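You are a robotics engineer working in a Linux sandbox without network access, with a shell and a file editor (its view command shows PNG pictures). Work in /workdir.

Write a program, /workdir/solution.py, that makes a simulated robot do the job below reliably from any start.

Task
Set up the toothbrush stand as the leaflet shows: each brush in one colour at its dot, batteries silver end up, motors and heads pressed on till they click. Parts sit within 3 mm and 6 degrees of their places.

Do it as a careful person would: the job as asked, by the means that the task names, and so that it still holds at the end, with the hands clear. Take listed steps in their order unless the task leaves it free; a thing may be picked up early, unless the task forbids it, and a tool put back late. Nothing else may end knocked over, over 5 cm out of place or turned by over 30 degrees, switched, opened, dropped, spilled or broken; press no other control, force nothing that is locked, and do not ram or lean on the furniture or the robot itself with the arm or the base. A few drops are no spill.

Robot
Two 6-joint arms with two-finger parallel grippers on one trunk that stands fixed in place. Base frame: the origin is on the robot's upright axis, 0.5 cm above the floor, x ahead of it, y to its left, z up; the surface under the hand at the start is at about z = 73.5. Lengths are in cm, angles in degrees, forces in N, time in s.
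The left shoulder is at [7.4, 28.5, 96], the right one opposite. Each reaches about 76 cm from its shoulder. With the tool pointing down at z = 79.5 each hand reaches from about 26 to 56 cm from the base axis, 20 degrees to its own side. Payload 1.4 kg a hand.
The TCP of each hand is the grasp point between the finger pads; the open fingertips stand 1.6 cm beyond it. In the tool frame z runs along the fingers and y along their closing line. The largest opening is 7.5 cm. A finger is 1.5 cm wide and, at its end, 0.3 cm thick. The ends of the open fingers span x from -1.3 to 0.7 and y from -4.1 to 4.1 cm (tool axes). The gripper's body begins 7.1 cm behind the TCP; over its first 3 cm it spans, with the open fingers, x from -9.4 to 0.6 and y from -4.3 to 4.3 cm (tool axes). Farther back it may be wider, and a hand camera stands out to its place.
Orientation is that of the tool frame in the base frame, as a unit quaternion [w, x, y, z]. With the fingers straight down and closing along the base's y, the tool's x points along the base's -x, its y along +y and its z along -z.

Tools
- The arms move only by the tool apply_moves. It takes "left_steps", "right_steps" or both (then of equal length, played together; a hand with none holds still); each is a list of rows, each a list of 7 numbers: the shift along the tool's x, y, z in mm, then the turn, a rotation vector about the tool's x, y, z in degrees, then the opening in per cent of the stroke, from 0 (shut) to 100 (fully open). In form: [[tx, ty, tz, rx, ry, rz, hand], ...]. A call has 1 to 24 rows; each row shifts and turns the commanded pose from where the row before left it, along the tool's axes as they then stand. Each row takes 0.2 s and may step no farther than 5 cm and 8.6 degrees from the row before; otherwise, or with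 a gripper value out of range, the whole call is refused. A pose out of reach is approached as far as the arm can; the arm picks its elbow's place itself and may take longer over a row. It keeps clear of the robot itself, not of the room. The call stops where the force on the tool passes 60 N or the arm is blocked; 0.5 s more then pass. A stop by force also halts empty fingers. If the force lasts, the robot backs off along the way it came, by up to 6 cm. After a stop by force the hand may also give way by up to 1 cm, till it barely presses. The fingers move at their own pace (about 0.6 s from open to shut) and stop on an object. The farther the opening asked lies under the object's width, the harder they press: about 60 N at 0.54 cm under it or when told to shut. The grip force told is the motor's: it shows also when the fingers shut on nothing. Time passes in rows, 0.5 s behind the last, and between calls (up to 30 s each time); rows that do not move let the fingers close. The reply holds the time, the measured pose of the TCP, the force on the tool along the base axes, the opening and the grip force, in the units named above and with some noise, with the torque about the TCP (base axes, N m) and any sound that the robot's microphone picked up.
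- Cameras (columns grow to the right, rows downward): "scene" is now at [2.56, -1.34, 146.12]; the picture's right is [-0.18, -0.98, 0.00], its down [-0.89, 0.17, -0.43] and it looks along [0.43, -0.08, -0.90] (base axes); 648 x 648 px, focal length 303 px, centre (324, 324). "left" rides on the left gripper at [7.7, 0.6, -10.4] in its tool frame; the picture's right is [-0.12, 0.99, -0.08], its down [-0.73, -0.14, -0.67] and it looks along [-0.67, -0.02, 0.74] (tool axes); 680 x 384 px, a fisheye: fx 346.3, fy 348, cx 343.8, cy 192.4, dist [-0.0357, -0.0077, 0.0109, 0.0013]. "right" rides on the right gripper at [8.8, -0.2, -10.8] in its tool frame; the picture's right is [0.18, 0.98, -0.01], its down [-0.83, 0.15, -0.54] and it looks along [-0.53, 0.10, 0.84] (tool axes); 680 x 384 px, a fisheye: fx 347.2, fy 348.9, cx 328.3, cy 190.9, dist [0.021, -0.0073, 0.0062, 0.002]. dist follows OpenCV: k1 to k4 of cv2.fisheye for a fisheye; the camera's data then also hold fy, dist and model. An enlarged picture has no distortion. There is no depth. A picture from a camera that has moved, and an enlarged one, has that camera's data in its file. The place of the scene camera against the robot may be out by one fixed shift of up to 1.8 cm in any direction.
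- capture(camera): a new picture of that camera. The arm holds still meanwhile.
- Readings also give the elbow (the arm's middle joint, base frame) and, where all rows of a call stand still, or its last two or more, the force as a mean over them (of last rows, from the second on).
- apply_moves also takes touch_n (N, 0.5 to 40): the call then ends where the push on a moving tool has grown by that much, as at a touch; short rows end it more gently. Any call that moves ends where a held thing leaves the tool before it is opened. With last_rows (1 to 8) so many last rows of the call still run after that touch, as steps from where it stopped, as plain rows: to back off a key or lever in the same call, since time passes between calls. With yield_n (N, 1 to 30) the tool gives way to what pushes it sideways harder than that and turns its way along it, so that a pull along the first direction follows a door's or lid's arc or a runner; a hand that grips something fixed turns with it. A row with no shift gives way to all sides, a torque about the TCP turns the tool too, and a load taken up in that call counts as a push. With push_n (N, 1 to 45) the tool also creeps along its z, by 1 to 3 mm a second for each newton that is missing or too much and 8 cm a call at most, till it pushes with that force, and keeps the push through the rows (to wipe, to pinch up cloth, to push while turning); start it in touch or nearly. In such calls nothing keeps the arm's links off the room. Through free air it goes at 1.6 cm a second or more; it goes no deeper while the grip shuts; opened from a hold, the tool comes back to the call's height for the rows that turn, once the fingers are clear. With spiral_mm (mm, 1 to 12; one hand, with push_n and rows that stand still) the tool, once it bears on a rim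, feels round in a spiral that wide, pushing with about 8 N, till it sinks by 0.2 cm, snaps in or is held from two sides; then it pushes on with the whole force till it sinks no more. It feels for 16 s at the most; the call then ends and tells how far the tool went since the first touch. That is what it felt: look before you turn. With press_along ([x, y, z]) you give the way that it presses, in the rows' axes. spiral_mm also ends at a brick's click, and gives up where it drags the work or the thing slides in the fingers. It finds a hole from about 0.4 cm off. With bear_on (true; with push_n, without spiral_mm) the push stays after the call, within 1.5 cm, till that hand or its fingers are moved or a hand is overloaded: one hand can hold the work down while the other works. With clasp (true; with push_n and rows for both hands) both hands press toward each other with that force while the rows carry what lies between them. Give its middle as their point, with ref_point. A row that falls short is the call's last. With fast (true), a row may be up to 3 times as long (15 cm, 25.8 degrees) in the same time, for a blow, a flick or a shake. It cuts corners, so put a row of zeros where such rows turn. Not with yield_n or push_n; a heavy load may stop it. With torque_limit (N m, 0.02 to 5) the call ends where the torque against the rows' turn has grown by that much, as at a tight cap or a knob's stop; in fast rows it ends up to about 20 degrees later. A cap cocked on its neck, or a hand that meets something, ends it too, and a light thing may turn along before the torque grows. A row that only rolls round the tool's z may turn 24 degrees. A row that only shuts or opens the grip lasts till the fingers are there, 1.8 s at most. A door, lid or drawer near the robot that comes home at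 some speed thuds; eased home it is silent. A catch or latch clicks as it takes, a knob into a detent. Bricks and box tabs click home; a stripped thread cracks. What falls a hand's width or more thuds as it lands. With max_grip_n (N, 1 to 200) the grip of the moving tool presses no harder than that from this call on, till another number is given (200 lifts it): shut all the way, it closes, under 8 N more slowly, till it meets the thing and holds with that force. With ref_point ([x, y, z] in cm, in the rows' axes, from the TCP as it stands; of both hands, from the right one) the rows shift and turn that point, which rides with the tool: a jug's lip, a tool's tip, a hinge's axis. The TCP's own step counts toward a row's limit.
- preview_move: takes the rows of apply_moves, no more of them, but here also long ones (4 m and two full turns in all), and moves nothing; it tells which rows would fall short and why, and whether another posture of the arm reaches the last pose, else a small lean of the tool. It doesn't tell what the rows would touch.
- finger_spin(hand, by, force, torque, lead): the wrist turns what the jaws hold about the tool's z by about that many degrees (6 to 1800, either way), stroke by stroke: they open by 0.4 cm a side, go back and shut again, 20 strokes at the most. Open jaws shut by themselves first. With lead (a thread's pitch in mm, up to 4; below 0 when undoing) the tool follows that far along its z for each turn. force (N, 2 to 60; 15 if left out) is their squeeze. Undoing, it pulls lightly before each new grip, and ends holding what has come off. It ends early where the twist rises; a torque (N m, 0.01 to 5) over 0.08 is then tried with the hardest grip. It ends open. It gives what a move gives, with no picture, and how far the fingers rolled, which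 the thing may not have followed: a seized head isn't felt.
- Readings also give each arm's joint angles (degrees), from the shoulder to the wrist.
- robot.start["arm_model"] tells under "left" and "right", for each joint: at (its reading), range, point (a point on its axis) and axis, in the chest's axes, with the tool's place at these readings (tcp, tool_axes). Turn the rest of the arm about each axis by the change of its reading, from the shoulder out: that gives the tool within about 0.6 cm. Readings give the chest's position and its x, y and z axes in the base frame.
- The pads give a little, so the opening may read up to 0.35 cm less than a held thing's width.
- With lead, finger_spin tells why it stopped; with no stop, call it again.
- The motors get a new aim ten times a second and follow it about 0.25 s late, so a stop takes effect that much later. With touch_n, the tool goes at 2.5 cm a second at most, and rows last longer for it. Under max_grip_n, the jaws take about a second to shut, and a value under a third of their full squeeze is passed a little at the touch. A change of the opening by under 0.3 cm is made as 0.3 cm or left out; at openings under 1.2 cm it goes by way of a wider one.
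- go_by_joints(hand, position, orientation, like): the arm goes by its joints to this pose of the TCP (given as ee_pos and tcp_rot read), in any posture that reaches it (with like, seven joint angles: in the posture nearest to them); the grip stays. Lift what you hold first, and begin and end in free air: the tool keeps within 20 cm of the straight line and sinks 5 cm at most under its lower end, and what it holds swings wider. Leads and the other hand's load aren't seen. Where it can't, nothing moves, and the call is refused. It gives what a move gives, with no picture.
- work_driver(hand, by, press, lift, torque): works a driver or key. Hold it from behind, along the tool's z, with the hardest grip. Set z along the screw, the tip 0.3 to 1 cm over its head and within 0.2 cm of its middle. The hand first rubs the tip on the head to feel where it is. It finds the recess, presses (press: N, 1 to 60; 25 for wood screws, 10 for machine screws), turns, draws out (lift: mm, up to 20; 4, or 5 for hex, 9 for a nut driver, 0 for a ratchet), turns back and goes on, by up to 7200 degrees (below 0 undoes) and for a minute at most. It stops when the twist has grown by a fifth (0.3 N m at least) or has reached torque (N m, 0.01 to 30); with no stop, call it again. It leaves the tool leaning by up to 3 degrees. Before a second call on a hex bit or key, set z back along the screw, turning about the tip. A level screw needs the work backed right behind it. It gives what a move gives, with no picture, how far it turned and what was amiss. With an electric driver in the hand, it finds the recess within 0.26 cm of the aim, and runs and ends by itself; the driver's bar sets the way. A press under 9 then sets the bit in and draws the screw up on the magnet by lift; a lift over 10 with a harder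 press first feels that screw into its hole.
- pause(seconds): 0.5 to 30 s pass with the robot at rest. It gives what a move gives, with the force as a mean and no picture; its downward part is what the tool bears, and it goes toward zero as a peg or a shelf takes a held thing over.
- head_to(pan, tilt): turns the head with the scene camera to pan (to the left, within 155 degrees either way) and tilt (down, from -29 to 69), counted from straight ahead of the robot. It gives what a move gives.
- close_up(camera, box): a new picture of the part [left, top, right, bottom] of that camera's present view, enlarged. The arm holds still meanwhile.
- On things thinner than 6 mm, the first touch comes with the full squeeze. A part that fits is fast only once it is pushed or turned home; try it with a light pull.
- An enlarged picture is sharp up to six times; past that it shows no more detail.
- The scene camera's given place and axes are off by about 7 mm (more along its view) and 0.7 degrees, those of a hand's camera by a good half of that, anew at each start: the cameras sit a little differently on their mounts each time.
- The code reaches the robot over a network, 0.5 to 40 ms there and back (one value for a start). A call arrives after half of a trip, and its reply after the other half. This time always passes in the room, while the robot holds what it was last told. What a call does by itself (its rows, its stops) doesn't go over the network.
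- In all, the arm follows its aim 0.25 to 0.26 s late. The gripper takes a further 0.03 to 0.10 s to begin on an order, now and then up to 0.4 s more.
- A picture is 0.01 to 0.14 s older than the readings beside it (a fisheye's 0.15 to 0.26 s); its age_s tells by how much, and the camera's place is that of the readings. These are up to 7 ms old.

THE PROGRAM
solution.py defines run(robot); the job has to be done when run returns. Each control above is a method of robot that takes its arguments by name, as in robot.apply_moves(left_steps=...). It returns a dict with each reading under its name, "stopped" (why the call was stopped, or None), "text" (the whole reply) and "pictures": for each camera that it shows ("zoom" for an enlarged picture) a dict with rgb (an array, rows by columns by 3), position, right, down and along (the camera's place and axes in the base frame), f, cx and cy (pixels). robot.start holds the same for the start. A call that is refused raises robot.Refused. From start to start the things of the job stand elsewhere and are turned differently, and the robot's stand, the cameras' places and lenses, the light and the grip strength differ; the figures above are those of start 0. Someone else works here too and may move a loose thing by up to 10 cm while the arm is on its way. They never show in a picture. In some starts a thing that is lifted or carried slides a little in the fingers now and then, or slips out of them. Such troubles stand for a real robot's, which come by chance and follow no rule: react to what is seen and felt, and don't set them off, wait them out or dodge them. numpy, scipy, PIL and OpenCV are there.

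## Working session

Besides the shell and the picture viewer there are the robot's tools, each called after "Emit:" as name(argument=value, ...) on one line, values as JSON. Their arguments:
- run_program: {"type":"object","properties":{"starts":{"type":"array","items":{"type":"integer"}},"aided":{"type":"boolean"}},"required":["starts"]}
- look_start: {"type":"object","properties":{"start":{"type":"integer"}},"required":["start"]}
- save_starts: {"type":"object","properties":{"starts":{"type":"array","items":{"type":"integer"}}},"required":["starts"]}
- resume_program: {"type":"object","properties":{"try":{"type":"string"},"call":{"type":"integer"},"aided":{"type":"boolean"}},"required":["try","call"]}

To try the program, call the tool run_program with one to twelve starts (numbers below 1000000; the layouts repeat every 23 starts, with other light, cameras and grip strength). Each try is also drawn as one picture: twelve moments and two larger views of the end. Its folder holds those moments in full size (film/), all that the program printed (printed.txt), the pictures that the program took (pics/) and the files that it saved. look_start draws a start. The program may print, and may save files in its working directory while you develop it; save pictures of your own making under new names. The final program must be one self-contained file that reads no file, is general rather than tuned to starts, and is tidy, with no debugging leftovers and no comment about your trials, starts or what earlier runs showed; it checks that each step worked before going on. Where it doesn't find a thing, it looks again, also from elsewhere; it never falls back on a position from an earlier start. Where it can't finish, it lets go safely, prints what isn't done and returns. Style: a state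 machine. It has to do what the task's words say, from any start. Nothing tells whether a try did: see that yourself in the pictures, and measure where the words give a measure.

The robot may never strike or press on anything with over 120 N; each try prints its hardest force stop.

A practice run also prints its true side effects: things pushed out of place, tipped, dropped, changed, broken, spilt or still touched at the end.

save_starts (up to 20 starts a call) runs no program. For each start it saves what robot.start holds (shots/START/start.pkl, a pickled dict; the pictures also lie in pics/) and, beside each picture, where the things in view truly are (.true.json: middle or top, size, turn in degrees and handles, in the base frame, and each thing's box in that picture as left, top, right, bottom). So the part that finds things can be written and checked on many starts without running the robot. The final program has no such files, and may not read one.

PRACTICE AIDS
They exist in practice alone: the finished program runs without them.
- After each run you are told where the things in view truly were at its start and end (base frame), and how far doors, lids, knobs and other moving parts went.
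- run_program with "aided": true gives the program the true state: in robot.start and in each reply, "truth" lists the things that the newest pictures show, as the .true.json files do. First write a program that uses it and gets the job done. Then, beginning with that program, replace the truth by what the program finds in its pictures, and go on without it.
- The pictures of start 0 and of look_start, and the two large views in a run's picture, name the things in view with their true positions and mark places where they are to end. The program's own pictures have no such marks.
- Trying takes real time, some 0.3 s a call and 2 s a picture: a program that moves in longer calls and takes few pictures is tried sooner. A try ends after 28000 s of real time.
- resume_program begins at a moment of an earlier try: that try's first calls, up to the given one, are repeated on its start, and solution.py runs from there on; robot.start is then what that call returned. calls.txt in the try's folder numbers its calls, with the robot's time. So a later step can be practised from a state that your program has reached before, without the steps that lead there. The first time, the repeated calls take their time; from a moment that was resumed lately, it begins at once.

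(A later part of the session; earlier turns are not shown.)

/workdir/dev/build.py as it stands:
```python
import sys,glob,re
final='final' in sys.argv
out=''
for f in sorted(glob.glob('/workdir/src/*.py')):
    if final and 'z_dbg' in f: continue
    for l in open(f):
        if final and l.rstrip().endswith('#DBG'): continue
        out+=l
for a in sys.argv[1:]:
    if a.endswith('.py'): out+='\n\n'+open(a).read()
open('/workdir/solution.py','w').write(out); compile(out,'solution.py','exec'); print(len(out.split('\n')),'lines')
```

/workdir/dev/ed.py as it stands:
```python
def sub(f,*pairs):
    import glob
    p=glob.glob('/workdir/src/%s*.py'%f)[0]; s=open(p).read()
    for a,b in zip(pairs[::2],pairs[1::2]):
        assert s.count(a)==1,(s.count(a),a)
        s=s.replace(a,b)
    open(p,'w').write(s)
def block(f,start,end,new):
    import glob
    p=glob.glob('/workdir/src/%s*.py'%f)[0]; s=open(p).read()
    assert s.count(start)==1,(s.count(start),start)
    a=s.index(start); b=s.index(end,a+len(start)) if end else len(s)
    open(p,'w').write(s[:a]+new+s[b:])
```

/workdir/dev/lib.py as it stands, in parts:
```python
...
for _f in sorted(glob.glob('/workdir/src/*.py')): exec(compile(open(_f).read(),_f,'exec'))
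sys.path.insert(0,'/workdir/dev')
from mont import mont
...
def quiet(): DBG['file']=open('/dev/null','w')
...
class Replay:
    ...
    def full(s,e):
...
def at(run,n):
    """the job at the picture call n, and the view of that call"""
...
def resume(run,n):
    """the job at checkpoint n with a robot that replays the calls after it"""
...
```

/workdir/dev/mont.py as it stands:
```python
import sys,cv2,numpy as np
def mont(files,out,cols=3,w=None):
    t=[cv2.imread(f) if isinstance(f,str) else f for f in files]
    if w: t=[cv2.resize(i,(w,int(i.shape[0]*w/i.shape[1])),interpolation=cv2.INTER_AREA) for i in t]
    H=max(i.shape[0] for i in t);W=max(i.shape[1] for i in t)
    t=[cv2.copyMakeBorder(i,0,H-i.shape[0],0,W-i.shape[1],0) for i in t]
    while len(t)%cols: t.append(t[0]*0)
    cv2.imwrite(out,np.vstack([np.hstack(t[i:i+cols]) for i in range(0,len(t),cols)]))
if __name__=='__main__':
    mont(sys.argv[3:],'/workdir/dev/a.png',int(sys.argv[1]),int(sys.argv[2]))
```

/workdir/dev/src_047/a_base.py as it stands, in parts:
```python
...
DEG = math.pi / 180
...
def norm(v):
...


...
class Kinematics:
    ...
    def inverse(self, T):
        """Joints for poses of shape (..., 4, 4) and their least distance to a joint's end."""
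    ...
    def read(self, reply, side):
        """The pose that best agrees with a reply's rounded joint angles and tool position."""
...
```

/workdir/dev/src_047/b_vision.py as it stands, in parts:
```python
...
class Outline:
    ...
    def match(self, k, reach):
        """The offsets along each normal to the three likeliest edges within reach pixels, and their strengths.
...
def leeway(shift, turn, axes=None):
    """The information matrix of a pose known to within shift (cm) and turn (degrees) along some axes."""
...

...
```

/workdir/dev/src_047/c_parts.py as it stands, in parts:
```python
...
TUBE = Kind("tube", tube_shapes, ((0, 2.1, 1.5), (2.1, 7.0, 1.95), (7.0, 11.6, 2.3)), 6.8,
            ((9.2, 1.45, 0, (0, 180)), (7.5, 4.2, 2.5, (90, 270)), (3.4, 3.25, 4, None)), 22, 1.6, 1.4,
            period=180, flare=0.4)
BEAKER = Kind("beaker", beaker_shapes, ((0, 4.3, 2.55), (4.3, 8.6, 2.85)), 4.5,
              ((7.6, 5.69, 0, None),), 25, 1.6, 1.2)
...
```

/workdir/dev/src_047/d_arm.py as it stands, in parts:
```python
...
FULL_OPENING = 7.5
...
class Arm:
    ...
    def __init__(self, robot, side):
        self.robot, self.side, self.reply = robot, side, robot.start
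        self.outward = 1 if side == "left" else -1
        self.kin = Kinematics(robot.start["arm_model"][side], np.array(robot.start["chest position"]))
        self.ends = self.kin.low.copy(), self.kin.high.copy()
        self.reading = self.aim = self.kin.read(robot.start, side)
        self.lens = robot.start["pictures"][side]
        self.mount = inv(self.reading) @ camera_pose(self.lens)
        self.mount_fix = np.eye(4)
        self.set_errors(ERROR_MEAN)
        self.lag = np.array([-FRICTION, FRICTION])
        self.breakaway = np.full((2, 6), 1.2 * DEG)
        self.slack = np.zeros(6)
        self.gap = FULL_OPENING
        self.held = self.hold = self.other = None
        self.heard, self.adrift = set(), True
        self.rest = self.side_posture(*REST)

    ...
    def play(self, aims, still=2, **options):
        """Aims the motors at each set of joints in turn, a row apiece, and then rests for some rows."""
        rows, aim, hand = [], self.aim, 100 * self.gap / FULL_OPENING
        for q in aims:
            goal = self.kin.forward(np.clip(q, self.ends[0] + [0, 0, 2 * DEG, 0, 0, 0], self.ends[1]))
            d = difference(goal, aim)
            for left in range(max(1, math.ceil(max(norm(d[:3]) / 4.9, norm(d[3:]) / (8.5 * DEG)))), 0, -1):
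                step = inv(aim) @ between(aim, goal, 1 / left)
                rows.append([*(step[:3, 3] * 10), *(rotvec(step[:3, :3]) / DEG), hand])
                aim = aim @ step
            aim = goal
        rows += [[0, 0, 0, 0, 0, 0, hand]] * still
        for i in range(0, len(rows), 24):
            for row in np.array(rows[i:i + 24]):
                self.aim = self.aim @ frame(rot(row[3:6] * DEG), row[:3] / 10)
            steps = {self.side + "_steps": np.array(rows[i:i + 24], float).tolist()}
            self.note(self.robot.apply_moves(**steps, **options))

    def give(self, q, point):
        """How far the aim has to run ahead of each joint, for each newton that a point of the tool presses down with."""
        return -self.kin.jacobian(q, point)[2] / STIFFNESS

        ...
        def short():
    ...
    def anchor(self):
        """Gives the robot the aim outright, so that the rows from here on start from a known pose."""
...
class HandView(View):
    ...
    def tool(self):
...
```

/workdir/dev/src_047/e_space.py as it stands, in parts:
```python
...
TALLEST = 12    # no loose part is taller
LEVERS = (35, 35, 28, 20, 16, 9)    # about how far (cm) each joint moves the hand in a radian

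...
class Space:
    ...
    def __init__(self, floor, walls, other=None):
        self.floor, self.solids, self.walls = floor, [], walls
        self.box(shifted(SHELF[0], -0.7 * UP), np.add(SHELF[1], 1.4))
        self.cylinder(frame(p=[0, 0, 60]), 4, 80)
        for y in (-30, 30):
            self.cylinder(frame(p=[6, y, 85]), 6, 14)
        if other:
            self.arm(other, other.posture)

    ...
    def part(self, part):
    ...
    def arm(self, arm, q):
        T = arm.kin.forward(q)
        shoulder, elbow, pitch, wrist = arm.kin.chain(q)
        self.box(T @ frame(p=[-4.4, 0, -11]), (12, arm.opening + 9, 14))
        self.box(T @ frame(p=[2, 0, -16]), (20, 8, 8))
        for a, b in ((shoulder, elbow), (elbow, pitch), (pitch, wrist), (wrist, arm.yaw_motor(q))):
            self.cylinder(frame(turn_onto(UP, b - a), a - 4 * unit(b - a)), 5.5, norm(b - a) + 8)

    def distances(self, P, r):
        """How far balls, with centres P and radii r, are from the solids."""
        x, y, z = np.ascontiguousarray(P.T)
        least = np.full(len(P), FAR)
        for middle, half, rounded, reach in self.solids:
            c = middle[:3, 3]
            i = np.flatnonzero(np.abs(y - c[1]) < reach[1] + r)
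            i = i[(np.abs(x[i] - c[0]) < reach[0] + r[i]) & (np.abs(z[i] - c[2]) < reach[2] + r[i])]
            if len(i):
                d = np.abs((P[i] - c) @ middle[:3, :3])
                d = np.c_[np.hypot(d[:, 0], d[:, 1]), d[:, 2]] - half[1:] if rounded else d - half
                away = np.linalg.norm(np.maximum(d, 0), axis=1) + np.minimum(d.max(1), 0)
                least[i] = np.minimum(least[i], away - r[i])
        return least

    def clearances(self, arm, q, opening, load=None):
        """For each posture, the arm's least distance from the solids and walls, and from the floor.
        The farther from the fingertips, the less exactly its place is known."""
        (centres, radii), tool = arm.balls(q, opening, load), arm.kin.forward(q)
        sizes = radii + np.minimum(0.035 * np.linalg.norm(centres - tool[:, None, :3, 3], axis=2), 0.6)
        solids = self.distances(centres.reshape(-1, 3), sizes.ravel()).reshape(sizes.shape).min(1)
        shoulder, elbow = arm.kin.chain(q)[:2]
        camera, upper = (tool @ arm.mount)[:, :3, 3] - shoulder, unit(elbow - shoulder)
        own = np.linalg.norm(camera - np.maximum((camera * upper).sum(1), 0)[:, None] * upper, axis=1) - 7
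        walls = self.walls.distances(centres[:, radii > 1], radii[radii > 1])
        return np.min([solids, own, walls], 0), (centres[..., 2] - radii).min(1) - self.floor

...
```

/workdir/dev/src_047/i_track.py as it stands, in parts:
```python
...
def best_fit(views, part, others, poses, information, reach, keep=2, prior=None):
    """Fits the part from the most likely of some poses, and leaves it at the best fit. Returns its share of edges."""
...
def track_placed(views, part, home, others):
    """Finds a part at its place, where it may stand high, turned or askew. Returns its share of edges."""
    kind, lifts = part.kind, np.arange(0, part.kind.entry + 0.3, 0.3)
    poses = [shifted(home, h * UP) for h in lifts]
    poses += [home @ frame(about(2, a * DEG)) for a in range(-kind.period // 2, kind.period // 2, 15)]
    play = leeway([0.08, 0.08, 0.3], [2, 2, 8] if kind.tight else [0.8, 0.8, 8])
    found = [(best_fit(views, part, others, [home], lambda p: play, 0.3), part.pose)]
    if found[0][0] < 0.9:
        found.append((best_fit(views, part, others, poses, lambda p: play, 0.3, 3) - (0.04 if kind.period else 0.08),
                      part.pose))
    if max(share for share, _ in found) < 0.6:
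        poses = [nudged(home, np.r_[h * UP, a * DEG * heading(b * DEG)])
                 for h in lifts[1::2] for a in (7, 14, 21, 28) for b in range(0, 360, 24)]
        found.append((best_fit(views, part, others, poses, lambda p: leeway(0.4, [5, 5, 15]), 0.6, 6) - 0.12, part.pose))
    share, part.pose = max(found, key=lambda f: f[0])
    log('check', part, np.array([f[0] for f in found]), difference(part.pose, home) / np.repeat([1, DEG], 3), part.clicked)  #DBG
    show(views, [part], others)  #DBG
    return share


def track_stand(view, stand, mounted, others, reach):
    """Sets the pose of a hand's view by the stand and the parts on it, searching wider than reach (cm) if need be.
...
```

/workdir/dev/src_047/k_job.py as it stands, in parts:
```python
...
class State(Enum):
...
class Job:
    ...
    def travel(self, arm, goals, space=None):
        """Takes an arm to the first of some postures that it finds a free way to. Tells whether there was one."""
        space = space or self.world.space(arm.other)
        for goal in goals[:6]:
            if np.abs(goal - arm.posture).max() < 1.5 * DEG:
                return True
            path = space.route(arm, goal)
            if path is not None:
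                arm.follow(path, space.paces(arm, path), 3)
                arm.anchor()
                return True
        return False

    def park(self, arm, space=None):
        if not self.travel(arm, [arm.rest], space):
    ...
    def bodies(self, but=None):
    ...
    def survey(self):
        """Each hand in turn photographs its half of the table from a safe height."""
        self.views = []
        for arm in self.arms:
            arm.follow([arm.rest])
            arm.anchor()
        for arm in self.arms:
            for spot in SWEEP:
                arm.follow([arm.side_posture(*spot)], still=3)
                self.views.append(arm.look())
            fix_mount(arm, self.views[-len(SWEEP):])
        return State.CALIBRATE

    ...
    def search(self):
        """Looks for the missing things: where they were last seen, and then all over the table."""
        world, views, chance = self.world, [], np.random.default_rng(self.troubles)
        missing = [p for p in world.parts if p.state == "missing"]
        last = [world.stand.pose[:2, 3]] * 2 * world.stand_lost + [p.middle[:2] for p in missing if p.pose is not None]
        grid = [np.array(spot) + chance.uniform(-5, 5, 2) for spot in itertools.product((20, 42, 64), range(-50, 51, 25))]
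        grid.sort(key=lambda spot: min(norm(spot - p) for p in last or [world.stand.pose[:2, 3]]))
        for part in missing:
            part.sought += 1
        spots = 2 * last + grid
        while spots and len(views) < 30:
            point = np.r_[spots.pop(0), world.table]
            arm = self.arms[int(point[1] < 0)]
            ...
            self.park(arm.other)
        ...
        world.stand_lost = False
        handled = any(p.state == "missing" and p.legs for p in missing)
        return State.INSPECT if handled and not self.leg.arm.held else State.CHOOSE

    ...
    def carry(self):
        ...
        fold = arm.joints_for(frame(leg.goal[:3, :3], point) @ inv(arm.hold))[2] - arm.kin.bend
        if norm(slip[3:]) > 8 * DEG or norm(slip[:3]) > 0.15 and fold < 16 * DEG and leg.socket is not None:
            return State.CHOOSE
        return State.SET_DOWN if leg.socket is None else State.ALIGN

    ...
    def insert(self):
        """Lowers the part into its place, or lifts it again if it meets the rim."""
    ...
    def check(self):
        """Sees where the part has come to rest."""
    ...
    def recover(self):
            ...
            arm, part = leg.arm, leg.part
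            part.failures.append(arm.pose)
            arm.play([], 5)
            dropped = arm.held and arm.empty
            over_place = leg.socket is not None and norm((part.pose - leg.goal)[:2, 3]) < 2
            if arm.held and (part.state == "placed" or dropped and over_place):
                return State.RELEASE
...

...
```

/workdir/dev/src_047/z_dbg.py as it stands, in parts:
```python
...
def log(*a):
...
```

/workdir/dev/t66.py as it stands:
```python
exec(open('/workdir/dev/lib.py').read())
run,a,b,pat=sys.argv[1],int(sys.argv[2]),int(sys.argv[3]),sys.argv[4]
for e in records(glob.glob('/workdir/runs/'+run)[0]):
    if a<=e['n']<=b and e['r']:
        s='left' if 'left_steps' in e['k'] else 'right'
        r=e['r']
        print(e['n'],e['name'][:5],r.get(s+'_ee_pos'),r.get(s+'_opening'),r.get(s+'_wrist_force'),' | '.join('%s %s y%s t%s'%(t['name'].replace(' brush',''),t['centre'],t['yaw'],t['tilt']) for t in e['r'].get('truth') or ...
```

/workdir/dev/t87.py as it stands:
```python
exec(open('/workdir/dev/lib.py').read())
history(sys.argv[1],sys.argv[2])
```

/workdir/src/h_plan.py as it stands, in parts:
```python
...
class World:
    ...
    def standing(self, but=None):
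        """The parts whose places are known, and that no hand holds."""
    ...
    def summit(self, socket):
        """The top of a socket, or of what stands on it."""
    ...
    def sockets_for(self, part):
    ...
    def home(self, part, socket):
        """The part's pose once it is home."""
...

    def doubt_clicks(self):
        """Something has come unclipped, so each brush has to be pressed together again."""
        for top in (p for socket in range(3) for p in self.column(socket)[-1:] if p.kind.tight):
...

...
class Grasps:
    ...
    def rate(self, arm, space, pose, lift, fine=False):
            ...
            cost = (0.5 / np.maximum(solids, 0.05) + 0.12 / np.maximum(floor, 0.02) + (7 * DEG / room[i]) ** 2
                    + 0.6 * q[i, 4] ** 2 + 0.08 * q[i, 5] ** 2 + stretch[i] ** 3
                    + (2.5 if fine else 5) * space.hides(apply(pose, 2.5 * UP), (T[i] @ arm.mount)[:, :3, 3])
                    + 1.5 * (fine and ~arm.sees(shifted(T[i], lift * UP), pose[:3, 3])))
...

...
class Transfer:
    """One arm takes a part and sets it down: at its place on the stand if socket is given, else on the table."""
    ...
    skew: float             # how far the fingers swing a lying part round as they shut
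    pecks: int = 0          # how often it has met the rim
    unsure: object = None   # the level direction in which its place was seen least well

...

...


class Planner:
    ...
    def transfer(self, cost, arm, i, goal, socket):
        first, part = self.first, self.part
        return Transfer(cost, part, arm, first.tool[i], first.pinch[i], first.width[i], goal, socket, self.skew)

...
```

```bash
cd /workdir && cat > dev/t123.py <<'EOF'
import re,glob,collections,sys
rows=[]
for run in sorted(glob.glob('/workdir/runs/0[345]*')):
    if run[14:17]<'034': continue
    try: L=open(run+'/log.txt').read().split('\n')
    except: continue
    cur=None; state=None
    for l in L:
        m=re.match(r'\[(\d+)\] leg (.*) (left|right) cost (\S+)',l)
        if m: cur=dict(run=run[14:],n=int(m[1]),kind=m[2].split()[-1],cost=float(m[4]),fold=None,al=0,ok=False); rows.append(cur)
        m=re.match(r'\[\d+\] == (\w+)',l)
        if m:
            state=m[1]
            if cur and state=='ALIGN': cur['al']+=1
        if cur and state=='ALIGN' and cur['fold'] is None and '] poise ' in l: cur['fold']=float(l.split()[-1])
        if cur and '] sunk' in l: cur['ok']=True
rows=[r for r in rows if r['fold'] is not None]
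for kinds in (('head',),('motor',),('handle','battery'),('tube','beaker')):
    print(kinds)
    for a,b in ((0,15),(15,20),(20,25),(25,30),(30,40),(40,60),(60,100),(100,180)):
        R=[r for r in rows if r['kind'] in kinds and a<=r['fold']<b]
        if R: print('  ',a,b,len(R),'aligns',sorted(collections.Counter(r['al'] for r in R).items()),'failed',[(r['run'],r['n']) for r in R if not r['ok']])
EOF
python3 dev/t123.py
```

```text
('head',)
   15 20 1 aligns [(5, 1)] failed [('050_start1049', 773)]
   20 25 2 aligns [(1, 2)] failed []
   25 30 7 aligns [(1, 6), (2, 1)] failed []
   30 40 22 aligns [(1, 22)] failed []
   40 60 50 aligns [(1, 50)] failed []
   60 100 95 aligns [(1, 95)] failed []
   100 180 10 aligns [(1, 10)] failed []
('motor',)
   40 60 51 aligns [(1, 44), (2, 6), (4, 1)] failed []
   60 100 120 aligns [(1, 104), (2, 11), (4, 2), (8, 3)] failed [('034_start132', 673), ('050_start1053', 519)]
   100 180 23 aligns [(1, 19), (2, 3), (8, 1)] failed []
('handle', 'battery')
   30 40 3 aligns [(1, 3)] failed []
   40 60 98 aligns [(1, 97), (2, 1)] failed []
   60 100 233 aligns [(1, 233)] failed []
   100 180 75 aligns [(1, 75)] failed []
('tube', 'beaker')
   15 20 1 aligns [(1, 1)] failed []
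   30 40 1 aligns [(1, 1)] failed []
   40 60 24 aligns [(1, 24)] failed []
   60 100 57 aligns [(1, 57)] failed []
   100 180 43 aligns [(1, 43)] failed []
```

```bash
cd /workdir && cat > dev/p37.py <<'EOF'
import sys; sys.path.insert(0,'/workdir/dev')
from ed import *
# the robot's own arm-to-arm check
sub('e_', "LEVERS = (35,", "GUARD = 7       # the robot stops a hand whose grasp point comes this close to the other arm\nLEVERS = (35,",
"self.floor, self.solids, self.walls = floor, [], walls", "self.floor, self.solids, self.limbs, self.walls = floor, [], [], walls",
'''5.5, norm(b - a) + 8)

    def distances(self, P, r):
        """How far balls, with centres P and radii r, are from the solids."""
''','''5.5, norm(b - a) + 8)
        self.limbs += self.solids[-4:-2]

    def distances(self, P, r, solids=None):
        """How far balls, with centres P and radii r, are from the solids, or from some of them."""
''',
"for middle, half, rounded, reach in self.solids:", "for middle, half, rounded, reach in self.solids if solids is None else solids:",
"        return np.min([solids, own, walls], 0),", "        guard = self.distances(tool[:, :3, 3], np.full(len(q), GUARD), self.limbs)\n        return np.min([solids, own, walls, guard], 0),")
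sub('d_', "        self.held = self.hold = self.other = None\n", "        self.held = self.hold = self.other = self.trail = None\n",
'''        rows, aim, hand = [], self.aim, 100 * self.gap / FULL_OPENING
''','''        rows, aim, hand = [], self.aim, 100 * self.gap / FULL_OPENING
        self.trail = np.array([self.kin.inverse(aim)[0], *aims])
''',
'''    def give(self, q, point):
''','''    def retrace(self):
        """Goes back a little along the way of a move that was cut short."""
        here = np.linalg.norm(self.trail - self.joints, axis=1).argmin()
        self.play(self.trail[here::-1][1:8] if here else self.trail[:1])

    def give(self, q, point):
''')
sub('k_', '''        for arm in self.arms:
            if self.world and "blocked" in''', '''        crowded = [arm for arm in self.arms if "other arm" in arm.reply["text"]]
        for arm in self.arms:
            if self.world and "blocked" in''',
'''                arm.anchor()
        if self.world is None:
''','''                arm.anchor()
            if arm in crowded:
                arm.retrace()
        if self.world is None:
''',
'''            part.failures.append(arm.pose)
            arm.play([], 5)
''','''            part.failures.append(arm.pose)
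            if arm in crowded:
                self.travel(arm.other, [arm.other.rest])
            arm.play([], 5)
''')
# a stretched arm
sub('h_', "+ stretch[i] ** 3\n", "+ stretch[i] ** 3 + (0.6 * stretch[i]) ** 8\n",
"    pecks: int = 0 ", "    revised: bool = False   # whether it was planned with the part already in the hand\n    pecks: int = 0 ",
"        return Transfer(cost, part, arm, first.tool[i], first.pinch[i], first.width[i], goal, socket, self.skew)",
"        return Transfer(cost, part, arm, first.tool[i], first.pinch[i], first.width[i], goal, socket, self.skew,\n                        part.state == \"held\")")
sub('k_', '''        if norm(slip[3:]) > 8 * DEG or norm(slip[:3]) > 0.15 and fold < 16 * DEG and leg.socket is not None:
''','''        stretched = leg.socket is not None and fold < 23 * DEG
        if norm(slip[3:]) > 8 * DEG or stretched and (norm(slip[:3]) > 0.25 or not leg.revised):
''')
# a part that is home but wasn't made out
sub('i_', '''lambda p: leeway(0.4, [5, 5, 15]), 0.6, 6) - 0.12, part.pose))
''','''lambda p: leeway(0.4, [5, 5, 15]), 0.6, 6) - 0.12, part.pose))
        for view in views:      # one of them may have taken its bearings wrongly
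            found.append((best_fit([view], part, others, [home], lambda p: play, 0.3) - 0.25, part.pose))
''')
sub('k_', '''        handled = any(p.state == "missing" and p.legs for p in missing)
''','''        for part in missing:
            world.settle(part)
        handled = any(p.state != "loose" and p.legs for p in missing)
''')
sub('h_', '''    def doubt_clicks(self):
''','''    def settle(self, part):
        """Takes a part that has been found standing right at its place to be in it."""
        for socket in self.sockets_for(part) if part.state == "loose" and part.upright else ():
            if norm((part.middle - self.summit(socket))[:2]) < 2:
                part.state, part.socket, part.pose = "placed", socket, self.home(part, socket)

    def doubt_clicks(self):
''')
EOF
python3 dev/p37.py && cat > dev/t124.py <<'EOF'
exec(open('/workdir/dev/lib.py').read())
job,R=resume('050_start1051',927)
print(job.check(), job.leg.part.state)
# single views at an empty place must not pass: test each kind's home pose in views taken before it got there
quiet()
for run in sorted(glob.glob('/workdir/runs/050_*'))[:int(sys.argv[1])]:
    txt=open(run+'/log.txt').read(); out=[]
    for n in re.findall(r'\[(\d+)\] watch 2',txt):
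        for k in (0,1):
            try: job,v=at(run,int(n)+k)
            except Exception: continue
            leg=job.leg
            if job.state.name!='CARRY' or leg.socket is None: continue
            w=job.world; p=leg.part; home=w.home(p,leg.socket); v.focus=home[:3,3]
            mounted=[o for o in w.standing() if o.state!='loose']
            track_stand(v,w.stand,mounted,[p],1.0)
            # pretend the next free neighbour's place is being checked
            for o in w.parts:
                if o.kind is p.kind and o.state=='loose' or {o.kind,p.kind}=={TUBE,BEAKER} and o.state=='loose':
                    for s in w.sockets_for(o):
                        if s==leg.socket: continue
                        out.append((round(best_fit([v],o,job.bodies(o)+[p],[w.home(o,s)],lambda p:leeway([.08,.08,.3],[2,2,8]),.3),2),o.kind.name,int(n)+k))
    print(run[-9:],len(out),sorted(out)[-4:],flush=True)
EOF
python3 dev/t124.py 8
```

```text
[0] stand right 327 449 [-0.05  0.17 -0.11 -0.27 -0.07  0.11] 
[0] moved before picture 0.04
[0] stand left 1228 1442 [-0.06 -0.04  0.1   0.19 -0.01  0.08] 
[0] check beaker [0.55 0.47 0.53 0.12 0.71] [ 0.01  0.   -0.06  0.39  0.09 -0.  ] False
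State.CHOOSE home
start1046 30 [(np.float64(0.4), 'battery', 226), (np.float64(0.41), 'battery', 283), (np.float64(0.64), 'head', 661), (np.float64(0.65), 'battery', 226)]
start1047 30 [(np.float64(0.4), 'battery', 281), (np.float64(0.4), 'battery', 281), (np.float64(0.44), 'battery', 281), (np.float64(0.5), 'head', 759)]
start1049 30 [(np.float64(0.28), 'head', 724), (np.float64(0.3), 'battery', 280), (np.float64(0.31), 'battery', 233), (np.float64(0.32), 'handle', 94)]
start1051 30 [(np.float64(0.23), 'motor', 552), (np.float64(0.29), 'handle', 91), (np.float64(0.3), 'battery', 239), (np.float64(0.34), 'battery', 289)]
start1053 36 [(np.float64(0.33), 'handle', 135), (np.float64(0.34), 'motor', 434), (np.float64(0.39), 'handle', 93), (np.float64(0.5), 'head', 939)]
start1058 30 [(np.float64(0.38), 'battery', 245), (np.float64(0.38), 'battery', 245), (np.float64(0.6), 'battery', 286), (np.float64(0.7), 'battery', 285)]
start1098 22 [(np.float64(0.36), 'battery', 235), (np.float64(0.36), 'battery', 235), (np.float64(0.43), 'battery', 235), (np.float64(0.6), 'battery', 235)]
start1121 30 [(np.float64(0.44), 'battery', 247), (np.float64(0.47), 'battery', 246), (np.float64(0.86), 'battery', 246), (np.float64(0.86), 'battery', 246)]
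```

```bash
cd /workdir && cat > dev/p38.py <<'EOF'
import sys; sys.path.insert(0,'/workdir/dev')
from ed import *
sub('i_', "        for view in views:      # one of them may have taken its bearings wrongly\n",
"        for view in views if kind.radius > 1 else ():   # one may be ill placed, and a bulky part needs no second one\n")
EOF
python3 dev/p38.py; cat > dev/s2.py <<'EOF'
RESUME = '/workdir/runs/050_start1098/ck/ck_617.pkl'
GUARD = -9
def STOP(job):
    return job.state is State.APPROACH
EOF
python3 dev/build.py dev/s2.py; sed -n 615,622p runs/050_start1098/calls.txt
```

```text
3118 lines
615 907.0 s apply_moves
616 908.1 s apply_moves
617 909.7 s apply_moves
618 915.0 s apply_moves
619 916.9 s apply_moves
620 917.6 s go_by_joints
621 922.4 s apply_moves
622 923.1 s go_by_joints
```

Emit:
resume_program(try="050_start1098", call=617, aided=true)

```text
start 1098: the program ran to its end; ended at 964 s after 27 calls; force stops 0; side effects: none; picture: runs/051_start1098/film.png
truly, at the start (base frame, cm): toothbrush stand middle [46.9, -22.0, 75.7], turned -100.0 degrees; blue brush handle middle [32.1, -53.7, 77.1], turned -62.0 degrees; battery middle [35.6, -17.0, 76.1], turned -83.0 degrees; red brush handle middle [34.9, -4.4, 77.1], turned -152.0 degrees; battery middle [36.8, -25.2, 76.1], turned -95.0 degrees; green brush handle middle [56.6, 9.0, 77.1], turned 166.0 degrees; battery middle [55.2, -65.6, 76.1], turned 102.0 degrees; yellow rinsing beaker middle [34.9, -44.3, 77.8], turned -47.0 degrees; teal toothpaste tube middle [56.8, -15.0, 79.2], turned -38.0 degrees; blue brush motor middle [65.8, 0.4, 75.0], turned -81.0 degrees; blue brush head middle [51.6, -47.0, 77.5], turned -85.0 degrees; red brush motor middle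 [59.3, 0.4, 75.0], turned -73.0 degrees; red brush head middle [52.4, -43.5, 77.5], turned -88.0 degrees; green brush motor middle [65.1, 11.9, 75.0], turned 180.0 degrees; green brush head middle [54.1, -50.8, 77.5], turned -104.0 degrees; spares holder middle [50.7, -47.9, 74.8], turned -89.0 degrees
truly, at the end (base frame, cm): toothbrush stand middle [46.9, -22.0, 75.7], turned -99.0 degrees; blue brush handle middle [47.8, -17.9, 78.6], turned -3.0 degrees; battery middle [46.1, -28.6, 80.8], turned -101.0 degrees; red brush handle middle [47.0, -23.2, 78.6], turned -160.0 degrees; battery middle [46.9, -23.2, 80.8], turned -85.0 degrees; green brush handle middle [46.1, -28.6, 78.6], turned 124.0 degrees; yellow rinsing beaker middle [34.9, -44.3, 77.8], turned -47.0 degrees; teal toothpaste tube middle [56.8, -15.0, 79.2], turned -38.0 degrees; blue brush motor middle [47.8, -17.9, 84.5], turned 54.0 degrees; blue brush head middle [51.6, -47.0, 77.5], turned -85.0 degrees; red brush motor middle [47.0, -23.2, 84.5], turned 178.0 degrees; red brush head middle [52.4, -43.5, 77.5], turned -88.0 degrees; green brush motor middle [43.0, -1.7, 77.1], turned -150.0 degrees; green brush head middle [54.1, -50.8, 77.5], turned -104.0 degrees; toothbrush leaflet middle [74.0, -30.2, 87.5], turned -94.0 degrees; spares holder middle [50.7, -47.9, 74.8], turned -89.0 degrees
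carry: the arm fell short
```

```bash
cd /workdir && cut -c1-200 runs/051_start1098/log.txt; python3 dev/t87.py 050_start1098 "green brush motor" | head; python3 dev/mont.py 2 600 runs/050_start1098/ov/{591,607}.jpg; grep -n "beaker" runs/050_start1049/log.txt | head -20 | cut -c1-150;  python3 dev/t87.py 050_start1049 "beaker" | head -4
```

```text
[617] == CARRY green motor t=910 real=720 MB=90/90
[621] REPLY None ['right hand out of reach, approached as far as the arm can: row 21 (row 21: the arm would meet the other arm; short by 0.3 cm and 0.0 degrees)']
[621] astray [  0.71  -4.14  15.36 -11.85   0.8    1.21] [0. 0. 0. 0. 0. 0.] [1.9 3.3 5.7]
[621] TROUBLE the arm fell short
[621] == RECOVER green motor t=922 real=737 MB=92/95
[626] == CHOOSE green motor t=930 real=745 MB=92/95
[626] leg green motor left cost 6.27 g -40.13 1.10 skew 0.00 None [42.   -2.   73.97]
[626] == CARRY green motor t=930 real=746 MB=100/118
[635] watch 2 0.88 0.63 32.00
[636] moved before picture 0.06
[637] held green motor [0.92 0.89] [-0.09  0.08  0.01 -0.37  0.64 -0.13]
[637] == SET_DOWN green motor t=954 real=776 MB=104/124
[639] set down [ 0.17 -0.18  0.18  0.98 -1.27 -0.36]
[639] == RELEASE green motor t=958 real=779 MB=104/124
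[641] creep 2.96 [ 0.05 -0.   -0.   -0.    0.01  0.1 ] [-0.08  0.1  -0.01 -0.01  0.1   0.  ]
[642] creep 5.76 [-0.05  0.    0.    0.   -0.01 -0.1 ] [-0.03  0.1  -0.01 -0.01  0.11  0.1 ]
[643] == CHECK green motor t=964 real=784 MB=104/124
[644] loose green motor 0.81 0.94 [ 0.25  0.22  0.01 -0.   -0.44 -2.69]
[644] == CHOOSE green motor t=964 real=785 MB=107/139
[644] leg green motor right cost 1.87 g 10.00 0.70 skew 0.00 2 [ 44.96 -28.87  81.34]
[644] == APPROACH green motor t=964 real=786 MB=110/139
[644] HALT
0 green brush motor [65.1, 11.9, 75.0] 180.0 90 [73.7, 76.3]
617 green brush motor [65.0, 11.8, 77.3] -3.0 90 [76.0, 78.6]
618 green brush motor [37.4, -5.3, 83.8] 59.0 3 [80.3, 87.3]
619 green brush motor [36.9, -5.6, 79.8] 60.0 0 [76.3, 83.2]
620 green brush motor [36.8, -5.5, 79.6] 60.0 0 [76.1, 83.0]
621 green brush motor [36.7, -5.5, 79.3] 60.0 1 [75.9, 82.7]
719 green brush motor [36.8, -5.5, 77.1] 60.0 0 [73.7, 80.5]
52:[74] census beaker 4.10 [39.17 -8.83 78.86] True True
1462:[1356] leg beaker left cost 1.77 g 15.00 0.30 skew 0.00 3 [41.5  27.2  76.25]
1463:[1356] == APPROACH beaker t=1877 real=2484 MB=233/276
1464:[1359] loose beaker 0.65 0.22 [ 2.88 -1.87  0.1   0.06 -0.2  -0.67]
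1465:[1359] TROUBLE the beaker isn't where it was
1466:[1359] == RECOVER beaker t=1882 real=2488 MB=233/276
1467:[1362] == CHOOSE beaker t=1887 real=2490 MB=233/276
1468:[1362] == SEARCH beaker t=1887 real=2490 MB=233/276
1471:[1373] census beaker 0.93 [ 44.04 -12.16  79.  ] True True
1472:[1373] == CHOOSE beaker t=1909 real=2503 MB=233/276
1473:[1373] leg beaker left cost 2.44 g 35.00 0.30 skew 0.00 3 [41.5  27.2  76.25]
1474:[1373] == APPROACH beaker t=1909 real=2503 MB=233/276
1476:[1380] loose beaker 0.96 0.78 [ 0.04 -0.02  0.17 -0.2  -0.75  1.57]
1477:[1380] == GRASP beaker t=1925 real=2512 MB=233/276
1481:[1385] loose beaker 0.97 0.63 [ 0.02 -0.04  0.07 -0.03 -0.21  0.63]
1485:[1389] == CARRY beaker t=1937 real=2521 MB=235/276
1492:[1398] held beaker [0.61 0.61 0.61 0.52] [ 0.02 -0.01 -0.08  0.48  0.94 -0.16]
1493:[1398] == ALIGN beaker t=1952 real=2545 MB=235/276
1499:[1408] held beaker [0.61 0.62 0.58 0.46] [-0.22 -0.01 -0.06 -0.58  1.14  0.23]
1504:[1412] held beaker [0.61 0.64 0.61 0.46] [-0.04 -0.01 -0.05 -0.07  1.33  0.04]
0 yellow rinsing beaker [40.3, -8.4, 78.8] -76.0 0 [74.6, 82.9]
701 yellow rinsing beaker [45.3, -11.7, 78.8] -77.0 0 [74.6, 82.9]
1389 yellow rinsing beaker [44.9, -11.3, 80.1] -77.0 2 [75.8, 84.4]
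1390 yellow rinsing beaker [41.6, 27.7, 90.7] -144.0 2 [86.5, 95.0]
```

View /workdir/dev/a.png

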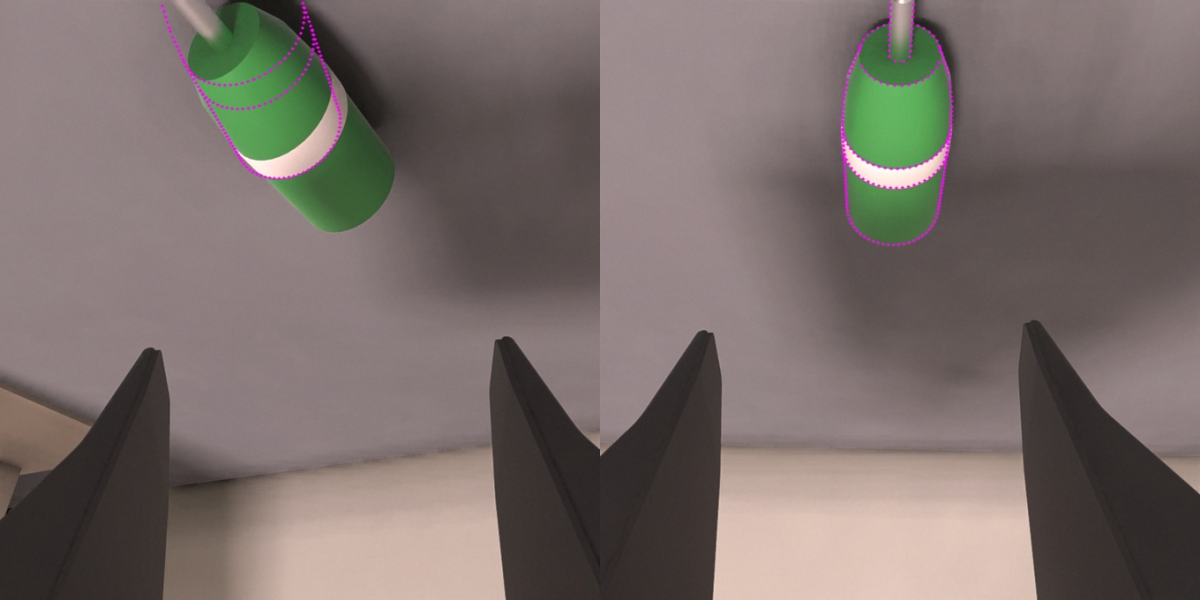

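```bash
cd /workdir; diff -rq src dev/src_047; awk '/^\[(69[0-9]|70[0-6])\]/' runs/050_start1049/log.txt | cut -c1-150; python3 dev/t66.py 050_start1049 696 703 "beaker" | cut -c1-170
```

```text
Files src/d_arm.py and dev/src_047/d_arm.py differ
Files src/e_space.py and dev/src_047/e_space.py differ
Files src/h_plan.py and dev/src_047/h_plan.py differ
Files src/i_track.py and dev/src_047/i_track.py differ
Files src/k_job.py and dev/src_047/k_job.py differ
[690] held red head [0.93 0.76] [ 0.04 -0.12 -0.03  1.65 -0.12 -0.55]
[690] == SET_DOWN red head t=1013 real=1200 MB=233/276
[692] set down [ 0.25  0.27 -0.06  0.43 -0.33  0.44]
[692] == RELEASE red head t=1017 real=1204 MB=233/276
[696] == CHECK red head t=1023 real=1207 MB=233/276
[697] loose red head 0.83 0.96 [ 0.13 -0.03  0.17  0.02 -0.5   0.39]
[697] == CHOOSE red head t=1023 real=1209 MB=233/276
[697] leg red head left cost 1.57 g 10.00 0.30 skew 0.00 1 [40.25 15.27 87.61]
[697] == APPROACH red head t=1023 real=1209 MB=233/276
[697] tight route 3.20 2 [3.45 0.63] [17, 12]
[703] loose red head 0.84 0.96 [-0.06  0.05  0.05 -0.09  0.14  0.68]
[703] == GRASP red head t=1037 real=1217 MB=233/276
696 apply [38.61, 0.8, 87.47] 4.05 [-1.1, 0.4, -3.3] yellow rinsing beaker [40.3, -8.4, 78.8] y-76.0 t0
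697 close None None None yellow rinsing beaker [40.3, -8.4, 78.8] y-76.0 t0
698 apply [27.88, -31.71, 97.81] 4.05 [3.3, 1.5, 3.0] yellow rinsing beaker [40.3, -8.4, 78.8] y-76.0 t0
699 go_by [27.87, -31.73, 97.81] 4.05 [2.7, 2.5, 2.0] yellow rinsing beaker [40.3, -8.4, 78.8] y-76.0 t0
700 apply [39.24, -1.14, 87.94] 4.05 [0.9, -0.2, 1.3] yellow rinsing beaker [40.3, -8.4, 78.8] y-76.0 t0
701 apply [39.39, -1.27, 87.35] 4.05 [1.4, 0.2, 1.7] yellow rinsing beaker [45.3, -11.7, 78.8] y-77.0 t0
702 go_by [27.86, -31.73, 97.8] 4.05 [1.7, 0.9, 2.0] yellow rinsing beaker [45.3, -11.7, 78.8] y-77.0 t0
703 close None None None yellow rinsing beaker [45.3, -11.7, 78.8] y-77.0 t0
```

```bash
cd /workdir && python3 dev/build.py && cp -r src dev/src_052
```

```text
3112 lines
```

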